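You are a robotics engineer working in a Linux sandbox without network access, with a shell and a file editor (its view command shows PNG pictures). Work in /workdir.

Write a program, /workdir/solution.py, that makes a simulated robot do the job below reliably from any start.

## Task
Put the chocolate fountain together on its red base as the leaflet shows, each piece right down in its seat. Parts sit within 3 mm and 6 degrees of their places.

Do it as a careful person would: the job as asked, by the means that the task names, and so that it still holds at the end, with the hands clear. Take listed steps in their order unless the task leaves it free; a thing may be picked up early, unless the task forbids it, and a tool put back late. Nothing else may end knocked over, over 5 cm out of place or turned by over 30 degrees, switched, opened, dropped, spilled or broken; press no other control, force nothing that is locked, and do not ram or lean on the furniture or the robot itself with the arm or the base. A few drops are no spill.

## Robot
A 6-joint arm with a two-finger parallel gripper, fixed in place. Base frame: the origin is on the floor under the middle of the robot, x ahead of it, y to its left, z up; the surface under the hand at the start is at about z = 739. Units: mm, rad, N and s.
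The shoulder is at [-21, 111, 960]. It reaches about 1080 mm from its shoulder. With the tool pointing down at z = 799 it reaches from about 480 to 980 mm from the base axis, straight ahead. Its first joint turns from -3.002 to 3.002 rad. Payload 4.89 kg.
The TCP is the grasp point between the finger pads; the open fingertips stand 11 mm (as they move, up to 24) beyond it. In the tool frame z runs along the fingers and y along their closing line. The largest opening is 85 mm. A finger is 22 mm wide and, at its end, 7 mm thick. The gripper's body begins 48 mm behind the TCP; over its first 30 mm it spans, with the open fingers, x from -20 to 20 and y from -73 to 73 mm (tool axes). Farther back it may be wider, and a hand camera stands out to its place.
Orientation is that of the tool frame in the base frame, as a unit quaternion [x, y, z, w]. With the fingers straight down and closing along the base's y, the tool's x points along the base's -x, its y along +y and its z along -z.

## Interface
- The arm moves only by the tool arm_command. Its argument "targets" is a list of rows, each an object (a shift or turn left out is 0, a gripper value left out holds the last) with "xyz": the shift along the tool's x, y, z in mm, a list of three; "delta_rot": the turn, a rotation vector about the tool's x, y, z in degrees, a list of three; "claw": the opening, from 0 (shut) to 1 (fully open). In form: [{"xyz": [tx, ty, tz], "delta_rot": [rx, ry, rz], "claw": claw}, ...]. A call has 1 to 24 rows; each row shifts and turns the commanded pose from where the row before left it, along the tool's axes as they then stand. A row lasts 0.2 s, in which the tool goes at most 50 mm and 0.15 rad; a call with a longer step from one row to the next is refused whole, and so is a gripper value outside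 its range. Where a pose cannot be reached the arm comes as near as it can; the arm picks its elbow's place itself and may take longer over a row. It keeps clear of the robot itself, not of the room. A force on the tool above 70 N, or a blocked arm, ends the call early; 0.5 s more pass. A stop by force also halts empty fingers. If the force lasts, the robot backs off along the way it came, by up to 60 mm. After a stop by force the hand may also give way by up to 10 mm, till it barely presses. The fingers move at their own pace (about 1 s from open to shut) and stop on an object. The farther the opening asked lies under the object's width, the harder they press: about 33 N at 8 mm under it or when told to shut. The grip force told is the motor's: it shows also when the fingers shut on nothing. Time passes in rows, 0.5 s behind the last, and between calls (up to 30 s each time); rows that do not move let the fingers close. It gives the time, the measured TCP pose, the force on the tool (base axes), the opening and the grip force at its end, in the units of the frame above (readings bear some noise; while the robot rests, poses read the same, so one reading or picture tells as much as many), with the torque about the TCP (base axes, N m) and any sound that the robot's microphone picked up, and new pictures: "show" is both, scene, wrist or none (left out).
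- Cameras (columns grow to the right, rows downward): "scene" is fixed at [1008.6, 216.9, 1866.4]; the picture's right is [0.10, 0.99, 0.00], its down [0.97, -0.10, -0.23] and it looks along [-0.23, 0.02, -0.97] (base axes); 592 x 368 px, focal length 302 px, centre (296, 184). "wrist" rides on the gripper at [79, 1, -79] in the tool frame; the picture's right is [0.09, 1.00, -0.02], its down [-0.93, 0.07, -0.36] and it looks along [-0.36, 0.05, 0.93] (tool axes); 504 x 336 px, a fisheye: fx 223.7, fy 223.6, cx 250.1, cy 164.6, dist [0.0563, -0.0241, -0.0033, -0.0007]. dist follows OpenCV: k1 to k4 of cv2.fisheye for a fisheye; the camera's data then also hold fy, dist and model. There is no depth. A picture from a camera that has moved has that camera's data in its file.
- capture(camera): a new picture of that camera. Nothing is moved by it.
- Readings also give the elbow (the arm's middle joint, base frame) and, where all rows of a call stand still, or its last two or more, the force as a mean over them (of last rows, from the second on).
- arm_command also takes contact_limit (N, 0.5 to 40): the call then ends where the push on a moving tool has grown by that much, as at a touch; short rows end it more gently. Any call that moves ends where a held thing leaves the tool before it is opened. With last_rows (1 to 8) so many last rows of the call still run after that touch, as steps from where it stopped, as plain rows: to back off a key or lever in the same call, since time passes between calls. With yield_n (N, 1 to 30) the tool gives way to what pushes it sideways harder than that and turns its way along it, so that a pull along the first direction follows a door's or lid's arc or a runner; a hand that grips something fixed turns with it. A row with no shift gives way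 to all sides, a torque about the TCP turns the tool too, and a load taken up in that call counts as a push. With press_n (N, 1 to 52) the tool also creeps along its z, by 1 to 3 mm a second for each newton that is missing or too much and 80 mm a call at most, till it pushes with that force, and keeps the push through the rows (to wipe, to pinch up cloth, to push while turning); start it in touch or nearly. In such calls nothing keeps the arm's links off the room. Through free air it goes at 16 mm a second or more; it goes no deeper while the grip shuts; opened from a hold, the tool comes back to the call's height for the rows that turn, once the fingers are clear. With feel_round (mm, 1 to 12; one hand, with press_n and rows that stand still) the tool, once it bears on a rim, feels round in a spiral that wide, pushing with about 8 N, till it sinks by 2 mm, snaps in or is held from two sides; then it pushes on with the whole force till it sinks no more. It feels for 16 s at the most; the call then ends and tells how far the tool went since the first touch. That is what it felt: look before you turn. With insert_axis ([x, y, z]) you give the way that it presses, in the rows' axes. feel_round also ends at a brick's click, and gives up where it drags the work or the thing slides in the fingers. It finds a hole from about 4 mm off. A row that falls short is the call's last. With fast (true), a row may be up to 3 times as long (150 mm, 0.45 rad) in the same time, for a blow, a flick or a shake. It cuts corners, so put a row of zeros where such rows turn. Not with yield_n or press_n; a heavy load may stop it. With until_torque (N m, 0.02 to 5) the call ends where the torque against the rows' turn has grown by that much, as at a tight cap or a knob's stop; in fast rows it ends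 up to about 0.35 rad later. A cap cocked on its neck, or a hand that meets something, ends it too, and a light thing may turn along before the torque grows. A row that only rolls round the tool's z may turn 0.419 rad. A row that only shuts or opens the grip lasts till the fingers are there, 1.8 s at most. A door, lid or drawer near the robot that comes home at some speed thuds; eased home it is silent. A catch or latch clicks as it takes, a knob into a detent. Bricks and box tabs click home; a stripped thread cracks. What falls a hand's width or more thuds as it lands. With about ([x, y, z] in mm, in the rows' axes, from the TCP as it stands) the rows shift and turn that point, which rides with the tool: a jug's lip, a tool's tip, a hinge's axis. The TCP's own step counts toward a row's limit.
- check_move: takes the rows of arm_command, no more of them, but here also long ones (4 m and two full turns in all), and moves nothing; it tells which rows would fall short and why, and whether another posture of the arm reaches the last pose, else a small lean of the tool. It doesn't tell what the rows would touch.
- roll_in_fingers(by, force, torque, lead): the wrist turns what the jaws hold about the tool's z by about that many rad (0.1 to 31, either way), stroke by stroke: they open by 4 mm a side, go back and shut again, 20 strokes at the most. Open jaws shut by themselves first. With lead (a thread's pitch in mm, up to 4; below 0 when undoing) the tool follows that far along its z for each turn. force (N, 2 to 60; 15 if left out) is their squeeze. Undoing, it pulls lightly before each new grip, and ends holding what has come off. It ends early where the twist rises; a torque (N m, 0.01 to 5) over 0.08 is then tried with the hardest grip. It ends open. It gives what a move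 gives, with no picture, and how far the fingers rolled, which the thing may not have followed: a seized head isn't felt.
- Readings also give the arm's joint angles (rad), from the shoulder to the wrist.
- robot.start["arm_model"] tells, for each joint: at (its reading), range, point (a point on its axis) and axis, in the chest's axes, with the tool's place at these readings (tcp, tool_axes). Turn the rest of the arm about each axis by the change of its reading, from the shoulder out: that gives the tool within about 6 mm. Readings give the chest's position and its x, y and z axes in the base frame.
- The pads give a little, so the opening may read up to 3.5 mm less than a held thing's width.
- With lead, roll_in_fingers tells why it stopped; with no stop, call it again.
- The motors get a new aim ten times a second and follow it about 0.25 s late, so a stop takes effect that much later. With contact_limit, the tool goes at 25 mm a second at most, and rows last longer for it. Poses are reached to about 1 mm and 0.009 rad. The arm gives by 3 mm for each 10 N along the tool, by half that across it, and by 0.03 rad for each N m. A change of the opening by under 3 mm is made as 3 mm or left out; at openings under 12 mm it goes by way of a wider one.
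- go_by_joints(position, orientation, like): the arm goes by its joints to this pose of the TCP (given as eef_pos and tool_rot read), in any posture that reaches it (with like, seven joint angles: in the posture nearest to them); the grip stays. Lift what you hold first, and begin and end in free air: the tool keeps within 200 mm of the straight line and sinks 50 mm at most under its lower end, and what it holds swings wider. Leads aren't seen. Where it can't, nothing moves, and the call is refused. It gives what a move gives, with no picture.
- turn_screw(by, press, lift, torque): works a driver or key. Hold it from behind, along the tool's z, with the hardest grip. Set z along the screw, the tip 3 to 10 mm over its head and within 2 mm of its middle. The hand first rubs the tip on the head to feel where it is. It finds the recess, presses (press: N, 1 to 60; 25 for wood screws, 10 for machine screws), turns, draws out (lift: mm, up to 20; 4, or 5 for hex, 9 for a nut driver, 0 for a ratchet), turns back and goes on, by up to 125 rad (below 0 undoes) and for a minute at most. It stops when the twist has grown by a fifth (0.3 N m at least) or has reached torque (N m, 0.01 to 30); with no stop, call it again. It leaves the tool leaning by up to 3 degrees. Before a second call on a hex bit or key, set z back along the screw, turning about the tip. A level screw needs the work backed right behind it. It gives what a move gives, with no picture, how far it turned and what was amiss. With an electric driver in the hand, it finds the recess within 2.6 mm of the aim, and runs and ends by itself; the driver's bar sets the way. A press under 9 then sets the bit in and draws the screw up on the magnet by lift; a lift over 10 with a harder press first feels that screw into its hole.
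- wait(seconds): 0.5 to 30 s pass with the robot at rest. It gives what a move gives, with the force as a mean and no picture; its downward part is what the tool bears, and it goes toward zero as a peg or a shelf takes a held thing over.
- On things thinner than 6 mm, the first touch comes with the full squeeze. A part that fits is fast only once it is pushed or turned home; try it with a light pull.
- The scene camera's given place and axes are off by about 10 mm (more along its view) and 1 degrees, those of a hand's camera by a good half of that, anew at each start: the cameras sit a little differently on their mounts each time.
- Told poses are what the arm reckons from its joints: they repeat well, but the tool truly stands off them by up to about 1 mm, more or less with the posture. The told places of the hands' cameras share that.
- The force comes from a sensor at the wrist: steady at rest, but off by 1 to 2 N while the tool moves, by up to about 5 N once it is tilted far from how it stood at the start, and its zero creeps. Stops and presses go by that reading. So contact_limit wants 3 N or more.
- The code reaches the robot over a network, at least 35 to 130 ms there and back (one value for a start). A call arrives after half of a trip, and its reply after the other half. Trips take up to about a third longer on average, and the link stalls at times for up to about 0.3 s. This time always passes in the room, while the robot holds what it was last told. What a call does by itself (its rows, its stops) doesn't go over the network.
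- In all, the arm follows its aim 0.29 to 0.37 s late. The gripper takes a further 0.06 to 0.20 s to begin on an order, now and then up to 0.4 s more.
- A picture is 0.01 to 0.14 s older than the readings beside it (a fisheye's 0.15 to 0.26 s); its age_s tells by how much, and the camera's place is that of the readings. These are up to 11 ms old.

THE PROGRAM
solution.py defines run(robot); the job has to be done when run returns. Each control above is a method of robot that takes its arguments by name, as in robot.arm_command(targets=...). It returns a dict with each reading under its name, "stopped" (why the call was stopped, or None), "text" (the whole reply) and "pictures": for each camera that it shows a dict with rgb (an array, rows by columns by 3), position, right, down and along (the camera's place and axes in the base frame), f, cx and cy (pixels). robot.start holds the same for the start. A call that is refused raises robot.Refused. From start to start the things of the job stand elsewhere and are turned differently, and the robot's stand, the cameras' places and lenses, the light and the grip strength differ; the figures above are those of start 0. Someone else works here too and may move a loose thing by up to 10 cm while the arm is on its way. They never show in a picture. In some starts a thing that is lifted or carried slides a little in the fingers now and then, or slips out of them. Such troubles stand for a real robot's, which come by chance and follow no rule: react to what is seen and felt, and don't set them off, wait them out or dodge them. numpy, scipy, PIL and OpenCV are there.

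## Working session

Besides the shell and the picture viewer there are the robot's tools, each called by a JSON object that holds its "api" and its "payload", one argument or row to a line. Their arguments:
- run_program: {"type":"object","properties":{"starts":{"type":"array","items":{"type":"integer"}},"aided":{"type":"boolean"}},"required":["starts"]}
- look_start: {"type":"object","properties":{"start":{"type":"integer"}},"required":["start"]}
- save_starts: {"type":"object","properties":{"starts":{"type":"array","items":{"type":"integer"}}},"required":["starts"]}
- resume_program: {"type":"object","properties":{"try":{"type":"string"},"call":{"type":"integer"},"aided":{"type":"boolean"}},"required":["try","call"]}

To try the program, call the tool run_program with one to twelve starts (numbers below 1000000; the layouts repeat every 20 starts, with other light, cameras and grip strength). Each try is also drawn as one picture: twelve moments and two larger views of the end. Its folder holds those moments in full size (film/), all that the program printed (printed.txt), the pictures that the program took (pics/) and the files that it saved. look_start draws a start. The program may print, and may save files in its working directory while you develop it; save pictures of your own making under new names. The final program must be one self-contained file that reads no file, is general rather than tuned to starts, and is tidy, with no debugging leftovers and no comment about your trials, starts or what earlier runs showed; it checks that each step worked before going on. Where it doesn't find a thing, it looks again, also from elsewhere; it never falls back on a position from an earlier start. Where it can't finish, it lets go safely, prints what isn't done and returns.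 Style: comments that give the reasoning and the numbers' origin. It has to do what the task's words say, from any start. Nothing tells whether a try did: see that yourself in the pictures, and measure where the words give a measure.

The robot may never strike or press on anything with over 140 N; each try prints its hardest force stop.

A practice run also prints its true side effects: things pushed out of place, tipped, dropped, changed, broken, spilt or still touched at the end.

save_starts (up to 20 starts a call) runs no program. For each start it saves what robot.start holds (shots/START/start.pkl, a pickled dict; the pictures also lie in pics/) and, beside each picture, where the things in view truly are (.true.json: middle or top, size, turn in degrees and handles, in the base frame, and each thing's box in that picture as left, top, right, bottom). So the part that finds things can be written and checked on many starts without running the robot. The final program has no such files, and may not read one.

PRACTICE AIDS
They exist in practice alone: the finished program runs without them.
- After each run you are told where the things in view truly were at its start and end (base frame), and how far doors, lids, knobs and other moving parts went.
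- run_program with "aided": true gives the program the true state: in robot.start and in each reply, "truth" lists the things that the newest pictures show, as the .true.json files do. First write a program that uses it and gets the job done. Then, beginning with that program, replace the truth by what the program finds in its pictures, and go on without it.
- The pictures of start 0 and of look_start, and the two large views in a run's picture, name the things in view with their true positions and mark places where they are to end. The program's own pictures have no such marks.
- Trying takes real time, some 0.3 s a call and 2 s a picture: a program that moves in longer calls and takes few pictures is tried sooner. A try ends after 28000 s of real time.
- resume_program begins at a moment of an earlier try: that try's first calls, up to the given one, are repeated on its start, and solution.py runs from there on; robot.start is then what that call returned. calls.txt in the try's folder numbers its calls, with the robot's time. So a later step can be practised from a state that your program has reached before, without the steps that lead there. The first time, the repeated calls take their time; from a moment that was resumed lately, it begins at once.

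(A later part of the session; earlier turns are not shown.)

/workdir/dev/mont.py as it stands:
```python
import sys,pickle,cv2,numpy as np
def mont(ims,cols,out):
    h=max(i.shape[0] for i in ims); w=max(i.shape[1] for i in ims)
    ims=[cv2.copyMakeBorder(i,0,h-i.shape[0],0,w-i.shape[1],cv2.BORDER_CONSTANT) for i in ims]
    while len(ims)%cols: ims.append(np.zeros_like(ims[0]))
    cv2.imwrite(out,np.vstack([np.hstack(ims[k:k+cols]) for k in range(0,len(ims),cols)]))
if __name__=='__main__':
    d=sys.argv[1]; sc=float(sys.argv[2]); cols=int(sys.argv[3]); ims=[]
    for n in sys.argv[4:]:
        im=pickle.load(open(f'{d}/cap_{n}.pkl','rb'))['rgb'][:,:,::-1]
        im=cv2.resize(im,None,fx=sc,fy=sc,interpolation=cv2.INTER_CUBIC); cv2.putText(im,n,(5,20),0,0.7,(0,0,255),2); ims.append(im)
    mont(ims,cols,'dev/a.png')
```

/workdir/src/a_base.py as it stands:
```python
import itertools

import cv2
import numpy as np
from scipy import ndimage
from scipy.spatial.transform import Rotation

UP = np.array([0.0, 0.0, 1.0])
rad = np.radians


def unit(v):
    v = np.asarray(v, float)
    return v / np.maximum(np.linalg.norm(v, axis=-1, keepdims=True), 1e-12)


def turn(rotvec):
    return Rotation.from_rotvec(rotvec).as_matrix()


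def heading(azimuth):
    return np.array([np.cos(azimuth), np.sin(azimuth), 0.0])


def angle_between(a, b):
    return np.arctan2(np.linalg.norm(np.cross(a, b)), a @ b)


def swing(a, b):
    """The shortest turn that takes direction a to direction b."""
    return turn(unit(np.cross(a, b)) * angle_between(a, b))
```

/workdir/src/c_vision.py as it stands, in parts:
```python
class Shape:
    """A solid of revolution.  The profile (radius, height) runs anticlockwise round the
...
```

{"api": "run_program", "payload": {
  "starts": [20,21,22,23,24,25,26,27,28,29],
  "aided": true
}}

```text
start 20: the program ran to its end; ended at 37 s after 38 calls; force stops 0; side effects: none; picture: runs/009_start20/film.png
truly, at the start (base frame, mm): fountain motor base middle [770.0, 209.0, 790.0], turned -177.0 degrees; fountain basin middle [682.0, -114.0, 769.0], turned 31.0 degrees; fountain auger middle [601.0, 177.0, 833.0], turned 19.0 degrees; column piece middle [734.0, 62.0, 771.0], turned 12.0 degrees; large fountain tier middle [602.0, 426.0, 768.0], turned -30.0 degrees; column piece middle [822.0, 545.0, 771.0], turned 36.0 degrees; medium fountain tier middle [917.0, 377.0, 757.0], turned -24.0 degrees; column piece middle [811.0, -167.0, 771.0], turned -106.0 degrees; small fountain tier middle [620.0, 240.0, 768.0], turned 123.0 degrees; fountain crown middle [823.0, 8.0, 765.0], turned -6.0 degrees; teal t-shirt middle [446.0, -43.0, 772.0], its own corners (two of the hem, then the upper outer ends) [[420.0, -33.0, 773.0], [442.0, -78.0, 740.0], [471.0, 18.0, 740.0], [496.0, -155.0, 740.0]], the middle of its top edge [495.0, -65.0, 741.0], 18% lying open
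truly, at the end (base frame, mm): fountain motor base middle [770.0, 209.0, 790.0], turned -177.0 degrees; fountain basin middle [682.0, -114.0, 769.0], turned 31.0 degrees; fountain auger middle [601.0, 177.0, 833.0], turned 19.0 degrees; column piece middle [734.0, 62.0, 771.0], turned 12.0 degrees; large fountain tier middle [602.0, 426.0, 768.0], turned -30.0 degrees; column piece middle [822.0, 545.0, 771.0], turned 36.0 degrees; medium fountain tier middle [917.0, 377.0, 757.0], turned -24.0 degrees; column piece middle [811.0, -167.0, 771.0], turned -106.0 degrees; small fountain tier middle [620.0, 240.0, 768.0], turned 123.0 degrees; fountain crown middle [823.0, 8.0, 765.0], turned -6.0 degrees; teal parts board middle [710.0, 153.0, 752.0], turned 90.0 degrees; teal t-shirt middle [446.0, -43.0, 772.0], its own corners (two of the hem, then the upper outer ends) [[420.0, -33.0, 773.0], [442.0, -78.0, 740.0], [471.0, 18.0, 740.0], [496.0, -155.0, 740.0]], the middle of its top edge [495.0, -65.0, 741.0], 18% lying open; chocolate fountain leaflet middle [446.0, 471.0, 872.0], turned 89.0 degrees

start 21: the program ran to its end; ended at 34 s after 38 calls; force stops 0; side effects: none; picture: runs/009_start21/film.png
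truly, at the start (base frame, mm): fountain motor base middle [754.0, 208.0, 796.0], turned -164.0 degrees; fountain basin middle [666.0, -197.0, 774.0], turned 28.0 degrees; fountain auger middle [581.0, 118.0, 839.0], turned 78.0 degrees; column piece middle [729.0, 26.0, 776.0], turned -145.0 degrees; large fountain tier middle [603.0, 415.0, 773.0], turned 118.0 degrees; column piece middle [870.0, 479.0, 764.0], turned -118.0 degrees; medium fountain tier middle [831.0, 328.0, 773.0], turned 63.0 degrees; column piece middle [794.0, -85.0, 776.0], turned 136.0 degrees; small fountain tier middle [588.0, -22.0, 773.0], turned -28.0 degrees; fountain crown middle [806.0, -253.0, 770.0], turned -116.0 degrees; teal t-shirt middle [424.0, -100.0, 776.0], its own corners (two of the hem, then the upper outer ends) [[398.0, -89.0, 776.0], [419.0, -134.0, 744.0], [449.0, -39.0, 744.0], [472.0, -212.0, 744.0]], the middle of its top edge [472.0, -122.0, 744.0], 18% lying open; teal parts board middle [696.0, 107.0, 756.0], turned 89.0 degrees
truly, at the end (base frame, mm): fountain motor base middle [754.0, 208.0, 796.0], turned -164.0 degrees; fountain basin middle [666.0, -197.0, 774.0], turned 28.0 degrees; fountain auger middle [581.0, 118.0, 839.0], turned 78.0 degrees; column piece middle [729.0, 26.0, 776.0], turned -145.0 degrees; large fountain tier middle [603.0, 415.0, 773.0], turned 118.0 degrees; column piece middle [870.0, 479.0, 764.0], turned -118.0 degrees; medium fountain tier middle [831.0, 328.0, 773.0], turned 63.0 degrees; column piece middle [794.0, -85.0, 776.0], turned 136.0 degrees; small fountain tier middle [588.0, -22.0, 773.0], turned -28.0 degrees; fountain crown middle [806.0, -253.0, 770.0], turned -116.0 degrees; teal parts board middle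 [696.0, 107.0, 756.0], turned 89.0 degrees; chocolate fountain leaflet middle [427.0, 468.0, 875.0], turned 86.0 degrees

start 22: the program ran to its end; ended at 36 s after 38 calls; force stops 0; side effects: none; picture: runs/009_start22/film.png
truly, at the start (base frame, mm): fountain motor base middle [804.0, 48.0, 800.0], turned 67.0 degrees; fountain basin middle [689.0, -329.0, 778.0], turned 180.0 degrees; fountain auger middle [645.0, 78.0, 842.0], turned -12.0 degrees; column piece middle [758.0, -143.0, 780.0], turned -178.0 degrees; large fountain tier middle [719.0, 218.0, 777.0], turned 36.0 degrees; column piece middle [960.0, 440.0, 769.0], turned -128.0 degrees; medium fountain tier middle [886.0, 276.0, 777.0], turned 22.0 degrees; column piece middle [879.0, -256.0, 769.0], turned -119.0 degrees; small fountain tier middle [618.0, -194.0, 777.0], turned -145.0 degrees; fountain crown middle [881.0, -167.0, 763.0], turned -102.0 degrees; chocolate fountain leaflet middle [545.0, 403.0, 881.0], turned 75.0 degrees; teal parts board middle [748.0, 41.0, 761.0], turned 79.0 degrees; teal t-shirt middle [444.0, -115.0, 781.0], its own corners (two of the hem, then the upper outer ends) [[420.0, -100.0, 782.0], [433.0, -148.0, 749.0], [480.0, -59.0, 749.0], [471.0, -234.0, 749.0]], the middle of its top edge [488.0, -145.0, 750.0], 18% lying open
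truly, at the end (base frame, mm): fountain motor base middle [804.0, 48.0, 800.0], turned 67.0 degrees; fountain basin middle [689.0, -329.0, 778.0], turned 180.0 degrees; fountain auger middle [645.0, 78.0, 842.0], turned -12.0 degrees; column piece middle [758.0, -143.0, 780.0], turned -178.0 degrees; large fountain tier middle [719.0, 218.0, 777.0], turned 36.0 degrees; column piece middle [960.0, 440.0, 769.0], turned -128.0 degrees; medium fountain tier middle [886.0, 276.0, 777.0], turned 22.0 degrees; column piece middle [879.0, -256.0, 769.0], turned -119.0 degrees; small fountain tier middle [618.0, -194.0, 777.0], turned -145.0 degrees; fountain crown middle [881.0, -167.0, 763.0], turned -102.0 degrees; teal parts board middle [748.0, 41.0, 761.0], turned 79.0 degrees; teal t-shirt middle [444.0, -115.0, 781.0], its own corners (two of the hem, then the upper outer ends) [[420.0, -100.0, 782.0], [433.0, -148.0, 749.0], [480.0, -59.0, 749.0], [471.0, -234.0, 749.0]], the middle of its top edge [488.0, -145.0, 750.0], 18% lying open

start 23: the program ran to its end; ended at 34 s after 38 calls; force stops 0; side effects: none; picture: runs/009_start23/film.png
truly, at the start (base frame, mm): fountain motor base middle [806.0, -108.0, 798.0], turned -109.0 degrees; fountain basin middle [631.0, -406.0, 776.0], turned 36.0 degrees; fountain auger middle [652.0, -92.0, 840.0], turned -14.0 degrees; column piece middle [770.0, -224.0, 778.0], turned -91.0 degrees; large fountain tier middle [759.0, 227.0, 775.0], turned 164.0 degrees; column piece middle [917.0, 199.0, 778.0], turned -137.0 degrees; medium fountain tier middle [930.0, 55.0, 773.0], turned -15.0 degrees; column piece middle [880.0, -352.0, 767.0], turned -166.0 degrees; small fountain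 tier middle [620.0, -239.0, 775.0], turned 122.0 degrees; fountain crown middle [783.0, -575.0, 761.0], turned -31.0 degrees; chocolate fountain leaflet middle [537.0, 174.0, 879.0], turned 76.0 degrees
truly, at the end (base frame, mm): fountain motor base middle [806.0, -108.0, 798.0], turned -109.0 degrees; fountain basin middle [631.0, -406.0, 776.0], turned 36.0 degrees; fountain auger middle [652.0, -92.0, 840.0], turned -14.0 degrees; column piece middle [770.0, -224.0, 778.0], turned -91.0 degrees; large fountain tier middle [759.0, 227.0, 775.0], turned 164.0 degrees; column piece middle [917.0, 199.0, 778.0], turned -137.0 degrees; medium fountain tier middle [930.0, 55.0, 773.0], turned -15.0 degrees; column piece middle [880.0, -352.0, 767.0], turned -166.0 degrees; small fountain tier middle [620.0, -239.0, 775.0], turned 122.0 degrees; fountain crown middle [783.0, -575.0, 761.0], turned -31.0 degrees; teal parts board middle [745.0, -125.0, 759.0], turned 78.0 degrees; chocolate fountain leaflet middle [537.0, 174.0, 879.0], turned 76.0 degrees; teal t-shirt middle [440.0, -287.0, 780.0], its own corners (two of the hem, then the upper outer ends) [[416.0, -271.0, 780.0], [428.0, -320.0, 748.0], [477.0, -233.0, 748.0], [464.0, -407.0, 748.0]], the middle of its top edge [483.0, -319.0, 748.0], 18% lying open

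start 24: the program ran to its end; ended at 35 s after 38 calls; force stops 0; side effects: none; picture: runs/009_start24/film.png
truly, at the start (base frame, mm): fountain motor base middle [670.0, -126.0, 792.0], turned 148.0 degrees; fountain basin middle [541.0, -418.0, 771.0], turned 125.0 degrees; fountain auger middle [531.0, -103.0, 834.0], turned 135.0 degrees; column piece middle [667.0, -279.0, 772.0], turned -99.0 degrees; large fountain tier middle [629.0, 105.0, 770.0], turned -19.0 degrees; column piece middle [869.0, 282.0, 759.0], turned 162.0 degrees; medium fountain tier middle [843.0, 48.0, 766.0], turned 153.0 degrees; column piece middle [746.0, -360.0, 761.0], turned 171.0 degrees; small fountain tier middle [522.0, -254.0, 770.0], turned 35.0 degrees; fountain crown middle [697.0, -579.0, 756.0], turned -61.0 degrees; teal parts board middle [635.0, -144.0, 753.0], turned 76.0 degrees; teal t-shirt middle [324.0, -285.0, 774.0], its own corners (two of the hem, then the upper outer ends) [[301.0, -269.0, 774.0], [312.0, -318.0, 742.0], [363.0, -232.0, 742.0], [347.0, -406.0, 742.0]], the middle of its top edge [367.0, -318.0, 742.0], 18% lying open
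truly, at the end (base frame, mm): fountain motor base middle [670.0, -126.0, 792.0], turned 148.0 degrees; fountain basin middle [541.0, -418.0, 771.0], turned 125.0 degrees; fountain auger middle [531.0, -103.0, 834.0], turned 135.0 degrees; column piece middle [667.0, -279.0, 772.0], turned -99.0 degrees; large fountain tier middle [629.0, 105.0, 770.0], turned -19.0 degrees; column piece middle [869.0, 282.0, 759.0], turned 162.0 degrees; medium fountain tier middle [843.0, 48.0, 766.0], turned 153.0 degrees; column piece middle [746.0, -360.0, 761.0], turned 171.0 degrees; small fountain tier middle [522.0, -254.0, 770.0], turned 35.0 degrees; fountain crown middle [697.0, -579.0, 756.0], turned -61.0 degrees; teal parts board middle [635.0, -144.0, 753.0], turned 76.0 degrees; teal t-shirt middle [324.0, -285.0, 774.0], its own corners (two of the hem, then the upper outer ends) [[301.0, -269.0, 774.0], [312.0, -318.0, 742.0], [363.0, -232.0, 742.0], [347.0, -406.0, 742.0]], the middle of its top edge [367.0, -318.0, 742.0], 18% lying open; chocolate fountain leaflet middle [453.0, 242.0, 873.0], turned 76.0 degrees

start 25: the program ran to its end; ended at 34 s after 38 calls; force stops 0; side effects: none; picture: runs/009_start25/film.png
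truly, at the start (base frame, mm): fountain motor base middle [751.0, -104.0, 795.0], turned 88.0 degrees; fountain basin middle [649.0, -426.0, 773.0], turned 39.0 degrees; fountain auger middle [622.0, -56.0, 838.0], turned 131.0 degrees; column piece middle [766.0, -231.0, 775.0], turned 36.0 degrees; large fountain tier middle [743.0, 235.0, 772.0], turned -108.0 degrees; column piece middle [853.0, 269.0, 775.0], turned -144.0 degrees; medium fountain tier middle [952.0, 53.0, 761.0], turned -150.0 degrees; column piece middle [869.0, -287.0, 764.0], turned 142.0 degrees; small fountain tier middle [654.0, -227.0, 772.0], turned 30.0 degrees; fountain crown middle [883.0, -395.0, 758.0], turned -123.0 degrees; teal t-shirt middle [432.0, -240.0, 776.0], its own corners (two of the hem, then the upper outer ends) [[409.0, -224.0, 776.0], [420.0, -273.0, 744.0], [470.0, -186.0, 744.0], [456.0, -360.0, 744.0]], the middle of its top edge [475.0, -272.0, 744.0], 18% lying open
truly, at the end (base frame, mm): fountain motor base middle [751.0, -104.0, 795.0], turned 88.0 degrees; fountain basin middle [649.0, -426.0, 773.0], turned 39.0 degrees; fountain auger middle [622.0, -56.0, 838.0], turned 131.0 degrees; column piece middle [766.0, -231.0, 775.0], turned 36.0 degrees; large fountain tier middle [743.0, 235.0, 772.0], turned -108.0 degrees; column piece middle [853.0, 269.0, 775.0], turned -144.0 degrees; medium fountain tier middle [952.0, 53.0, 761.0], turned -150.0 degrees; column piece middle [869.0, -287.0, 764.0], turned 142.0 degrees; small fountain tier middle [654.0, -227.0, 772.0], turned 30.0 degrees; fountain crown middle [883.0, -395.0, 758.0], turned -123.0 degrees; teal parts board middle [728.0, -95.0, 756.0], turned 77.0 degrees; teal t-shirt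 middle [432.0, -240.0, 776.0], its own corners (two of the hem, then the upper outer ends) [[409.0, -224.0, 776.0], [420.0, -273.0, 744.0], [470.0, -186.0, 744.0], [456.0, -360.0, 744.0]], the middle of its top edge [475.0, -272.0, 744.0], 18% lying open; chocolate fountain leaflet middle [535.0, 227.0, 876.0], turned 79.0 degrees

start 26: the program ran to its end; ended at 35 s after 38 calls; force stops 0; side effects: none; picture: runs/009_start26/film.png
truly, at the start (base frame, mm): fountain motor base middle [820.0, 104.0, 785.0], turned -16.0 degrees; fountain basin middle [670.0, -253.0, 764.0], turned -93.0 degrees; fountain auger middle [619.0, 25.0, 827.0], turned 80.0 degrees; column piece middle [763.0, -113.0, 765.0], turned -59.0 degrees; large fountain tier middle [665.0, 307.0, 763.0], turned 78.0 degrees; column piece middle [880.0, 412.0, 765.0], turned -115.0 degrees; medium fountain tier middle [872.0, 288.0, 763.0], turned 78.0 degrees; column piece middle [916.0, -222.0, 754.0], turned -58.0 degrees; small fountain tier middle [624.0, -98.0, 763.0], turned 145.0 degrees; fountain crown middle [866.0, -130.0, 749.0], turned -19.0 degrees; teal t-shirt middle [446.0, -169.0, 767.0], its own corners (two of the hem, then the upper outer ends) [[420.0, -158.0, 767.0], [440.0, -203.0, 735.0], [474.0, -109.0, 735.0], [490.0, -284.0, 735.0]], the middle of its top edge [494.0, -194.0, 735.0], 18% lying open; teal parts board middle [731.0, 31.0, 746.0], turned 86.0 degrees
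truly, at the end (base frame, mm): fountain motor base middle [820.0, 104.0, 785.0], turned -16.0 degrees; fountain basin middle [670.0, -253.0, 764.0], turned -93.0 degrees; fountain auger middle [619.0, 25.0, 827.0], turned 80.0 degrees; column piece middle [763.0, -113.0, 765.0], turned -59.0 degrees; large fountain tier middle [665.0, 307.0, 763.0], turned 78.0 degrees; column piece middle [880.0, 412.0, 765.0], turned -115.0 degrees; medium fountain tier middle [872.0, 288.0, 763.0], turned 78.0 degrees; column piece middle [916.0, -222.0, 754.0], turned -58.0 degrees; small fountain tier middle [624.0, -98.0, 763.0], turned 145.0 degrees; fountain crown middle [866.0, -130.0, 749.0], turned -19.0 degrees; teal parts board middle [731.0, 31.0, 746.0], turned 86.0 degrees
go [ 724.2   91.8 1090. ] err [-0.9   2.05 -0.3 ] [0.12 0.06 0.38] F [-0.2, -0.7, 0.4] w 85.2 t 8.6

start 27: the program ran to its end; ended at 33 s after 38 calls; force stops 0; side effects: none; picture: runs/009_start27/film.png
truly, at the start (base frame, mm): fountain motor base middle [743.0, 106.0, 798.0], turned 104.0 degrees; fountain basin middle [621.0, -266.0, 776.0], turned -151.0 degrees; fountain auger middle [551.0, 64.0, 842.0], turned 90.0 degrees; column piece middle [776.0, -113.0, 778.0], turned -40.0 degrees; large fountain tier middle [568.0, 342.0, 775.0], turned 76.0 degrees; column piece middle [843.0, 413.0, 766.0], turned 160.0 degrees; medium fountain tier middle [828.0, 290.0, 770.0], turned -141.0 degrees; column piece middle [805.0, -258.0, 767.0], turned 3.0 degrees; small fountain tier middle [574.0, -83.0, 775.0], turned 150.0 degrees; fountain crown middle [864.0, -178.0, 760.0], turned -118.0 degrees; chocolate fountain leaflet middle [386.0, 409.0,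 877.0], turned 89.0 degrees
truly, at the end (base frame, mm): fountain motor base middle [743.0, 106.0, 798.0], turned 104.0 degrees; fountain basin middle [621.0, -266.0, 776.0], turned -151.0 degrees; fountain auger middle [551.0, 64.0, 842.0], turned 90.0 degrees; column piece middle [776.0, -113.0, 778.0], turned -40.0 degrees; large fountain tier middle [568.0, 342.0, 775.0], turned 76.0 degrees; column piece middle [843.0, 413.0, 766.0], turned 160.0 degrees; medium fountain tier middle [828.0, 290.0, 770.0], turned -141.0 degrees; column piece middle [805.0, -258.0, 767.0], turned 3.0 degrees; small fountain tier middle [574.0, -83.0, 775.0], turned 150.0 degrees; fountain crown middle [864.0, -178.0, 760.0], turned -118.0 degrees; teal parts board middle [653.0, 63.0, 758.0], turned 90.0 degrees; teal t-shirt middle [392.0, -147.0, 777.0], its own corners (two of the hem, then the upper outer ends) [[365.0, -136.0, 778.0], [387.0, -181.0, 746.0], [416.0, -85.0, 745.0], [441.0, -258.0, 745.0]], the middle of its top edge [440.0, -169.0, 746.0], 18% lying open

start 28: the program ran to its end; ended at 36 s after 38 calls; force stops 0; side effects: none; picture: runs/009_start28/film.png
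truly, at the start (base frame, mm): fountain motor base middle [716.0, 134.0, 786.0], turned -150.0 degrees; fountain basin middle [616.0, -223.0, 764.0], turned 134.0 degrees; fountain auger middle [574.0, 61.0, 831.0], turned -154.0 degrees; column piece middle [691.0, -43.0, 766.0], turned -40.0 degrees; large fountain tier middle [612.0, 438.0, 763.0], turned -41.0 degrees; column piece middle [898.0, 480.0, 751.0], turned -91.0 degrees; medium fountain tier middle [758.0, 356.0, 763.0], turned -169.0 degrees; column piece middle [840.0, -174.0, 754.0], turned 81.0 degrees; small fountain tier middle [588.0, -59.0, 763.0], turned 3.0 degrees; fountain crown middle [775.0, -71.0, 760.0], turned 75.0 degrees; teal t-shirt middle [387.0, -129.0, 765.0], its own corners (two of the hem, then the upper outer ends) [[361.0, -118.0, 765.0], [381.0, -163.0, 733.0], [414.0, -68.0, 733.0], [433.0, -242.0, 733.0]], the middle of its top edge [435.0, -152.0, 733.0], 18% lying open; teal parts board middle [662.0, 73.0, 745.0], turned 88.0 degrees
truly, at the end (base frame, mm): fountain motor base middle [716.0, 134.0, 786.0], turned -150.0 degrees; fountain basin middle [616.0, -223.0, 764.0], turned 134.0 degrees; fountain auger middle [574.0, 61.0, 831.0], turned -154.0 degrees; column piece middle [691.0, -43.0, 766.0], turned -40.0 degrees; large fountain tier middle [612.0, 438.0, 763.0], turned -41.0 degrees; column piece middle [898.0, 480.0, 751.0], turned -91.0 degrees; medium fountain tier middle [758.0, 356.0, 763.0], turned -169.0 degrees; column piece middle [840.0, -174.0, 754.0], turned 81.0 degrees; small fountain tier middle [588.0, -59.0, 763.0], turned 3.0 degrees; fountain crown middle [775.0, -71.0, 760.0], turned 75.0 degrees; teal parts board middle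 [662.0, 73.0, 745.0], turned 88.0 degrees; chocolate fountain leaflet middle [402.0, 396.0, 865.0], turned 84.0 degrees; teal t-shirt middle [387.0, -129.0, 765.0], its own corners (two of the hem, then the upper outer ends) [[361.0, -118.0, 765.0], [381.0, -163.0, 733.0], [414.0, -68.0, 733.0], [433.0, -242.0, 733.0]], the middle of its top edge [435.0, -152.0, 733.0], 18% lying open
go [ 717.5  134.3 1090. ] err [-1.24  1.71 -1.  ] [ 0.24 -0.03 -0.23] F [-1.2, 0.1, 0.3] w 85.3 t 9.1

start 29: the program ran to its end; ended at 35 s after 38 calls; force stops 0; side effects: none; picture: runs/009_start29/film.png
truly, at the start (base frame, mm): fountain motor base middle [659.0, 293.0, 799.0], turned 83.0 degrees; fountain basin middle [671.0, -100.0, 777.0], turned 138.0 degrees; fountain auger middle [518.0, 248.0, 843.0], turned 97.0 degrees; column piece middle [692.0, 135.0, 779.0], turned 9.0 degrees; large fountain tier middle [464.0, 577.0, 776.0], turned 123.0 degrees; column piece middle [645.0, 644.0, 779.0], turned -26.0 degrees; medium fountain tier middle [742.0, 512.0, 771.0], turned 179.0 degrees; column piece middle [831.0, 51.0, 767.0], turned -27.0 degrees; small fountain tier middle [591.0, 39.0, 776.0], turned -19.0 degrees; fountain crown middle [849.0, -41.0, 762.0], turned -151.0 degrees; chocolate fountain leaflet middle [268.0, 559.0, 879.0], turned 101.0 degrees
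truly, at the end (base frame, mm): fountain motor base middle [659.0, 293.0, 799.0], turned 83.0 degrees; fountain basin middle [671.0, -100.0, 777.0], turned 138.0 degrees; fountain auger middle [518.0, 248.0, 843.0], turned 97.0 degrees; column piece middle [692.0, 135.0, 779.0], turned 9.0 degrees; large fountain tier middle [464.0, 577.0, 776.0], turned 123.0 degrees; column piece middle [645.0, 644.0, 779.0], turned -26.0 degrees; medium fountain tier middle [742.0, 512.0, 771.0], turned 179.0 degrees; column piece middle [831.0, 51.0, 767.0], turned -27.0 degrees; small fountain tier middle [591.0, 39.0, 776.0], turned -19.0 degrees; fountain crown middle [849.0, -41.0, 762.0], turned -151.0 degrees; teal parts board middle [622.0, 255.0, 759.0], turned 104.0 degrees; teal t-shirt middle [408.0, 5.0, 779.0], its own corners (two of the hem, then the upper outer ends) [[379.0, 10.0, 780.0], [411.0, -29.0, 747.0], [418.0, 71.0, 747.0], [481.0, -92.0, 747.0]], the middle of its top edge [460.0, -5.0, 748.0], 18% lying open
```

```bash
cd /workdir; cat > dev/shapes0.py <<'EOF'
E=1
def tier(R):
    return [(10.2,2,E),(R,0,E),(R-2,5),(18.2+(R-18.2)*0.77,11.5),(18.2+(R-18.2)*0.45,17),(18.2,19.9,E),(18.2,35.6,E),(15.3,35.6),(14.4,34.5,E),(14.4,25.6),(10.2,25.6,E)]
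PROF={
'base':[(0,0),(71,0,E),(74.8,5),(68,48),(65.2,53.5),(62.2,56,E),(12.8,56,E),(12.6,65.4,E),(3.6,65.4),(3.6,79),(2.6,80.4,E),(0,80.4)],
'basin':[(14.6,0,E),(67,0),(70.8,3.2,E),(89.4,37.3,E),(84.8,37.3,E),(69.5,5.5,E),(19.1,3,E),(19.1,26.1,E),(15.3,26.1),(14.4,25.1,E)],
'column':[(10.2,0,E),(13.6,0.2,E),(13.8,8.8),(18.1,8.8,E),(18.1,41,E),(15.3,41),(14.4,40.1,E),(14.4,31.2,E),(10.2,31.2,E)],
'crown':[(10.2,0,E),(13.6,0.1,E),(13.7,8.6),(17.95,8.6,E),(17.9,20,E),(25.2,28.5,E),(23,29.8,E),(16,21.1),(10.2,21.1,E)],
'L':tier(60.3),'M':tier(48.7),'S':tier(36.8),
'auger':[(0,0),(9,0,E),(9,17,E),(4.4,17),(4.4,164,E),(0,164)],
}
EOF
python3 dev/fitshape.py | grep -E '^(base|basin) \('
cat > dev/colours.py <<'EOF'
import sys,pickle,glob,json; sys.path.insert(0,'dev')
exec(open('src/a_base.py').read()); exec(open('src/c_vision.py').read()); exec(open('dev/shapes0.py').read())
from mont import mont
SHAPES={k:Shape(v) for k,v in PROF.items()}
short={'fountain motor base':'base','fountain basin':'basin','fountain auger':'auger','column piece':'column','large fountain tier':'L','medium fountain tier':'M','small fountain tier':'S','fountain crown':'crown'}
ims=[]
for st in range(20,30):
    d=pickle.load(open(f'runs/009_start{st}/cap_s1.pkl','rb'))
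    im=d['rgb']; L=np.log(cv2.GaussianBlur(im.astype('f4'),(0,0),0.8)+8)
    a=(L[...,0]-L[...,1])[:240,40:460].ravel(); b=(L[...,2]-L[...,1])[:240,40:460].ravel()
    H=np.zeros((250,300,3),np.uint8); n=np.zeros((250,300))
    x=np.clip((a+0.9)*130,0,299).astype(int); y=np.clip((0.4-b)*150,0,249).astype(int)
    H[y,x]=np.maximum(im[:240,40:460,::-1].reshape(-1,3),20); H[60,:]=60; H[:,117]=60
    ims.append(np.hstack([im[:250,20:484,::-1],H]))
mont(ims,2,'dev/a.png')
EOF
python3 dev/colours.py
```

```text
base (0.00,0.00) (69.80,0.68)E (74.84,4.98) (67.99,48.04) (64.63,53.47) (62.22,56.01)E (12.93,55.33)E (12.58,65.30)E (3.65,65.40) (3.89,78.98) (2.50,80.50)E (0.00,80.40)
basin (14.87,0.03)E (65.41,0.03) (70.65,3.11)E (89.85,37.87)E (84.71,36.88)E (69.50,5.51)E (19.10,2.45)E (19.15,26.04)E (15.30,26.10) (14.45,24.94)E
```

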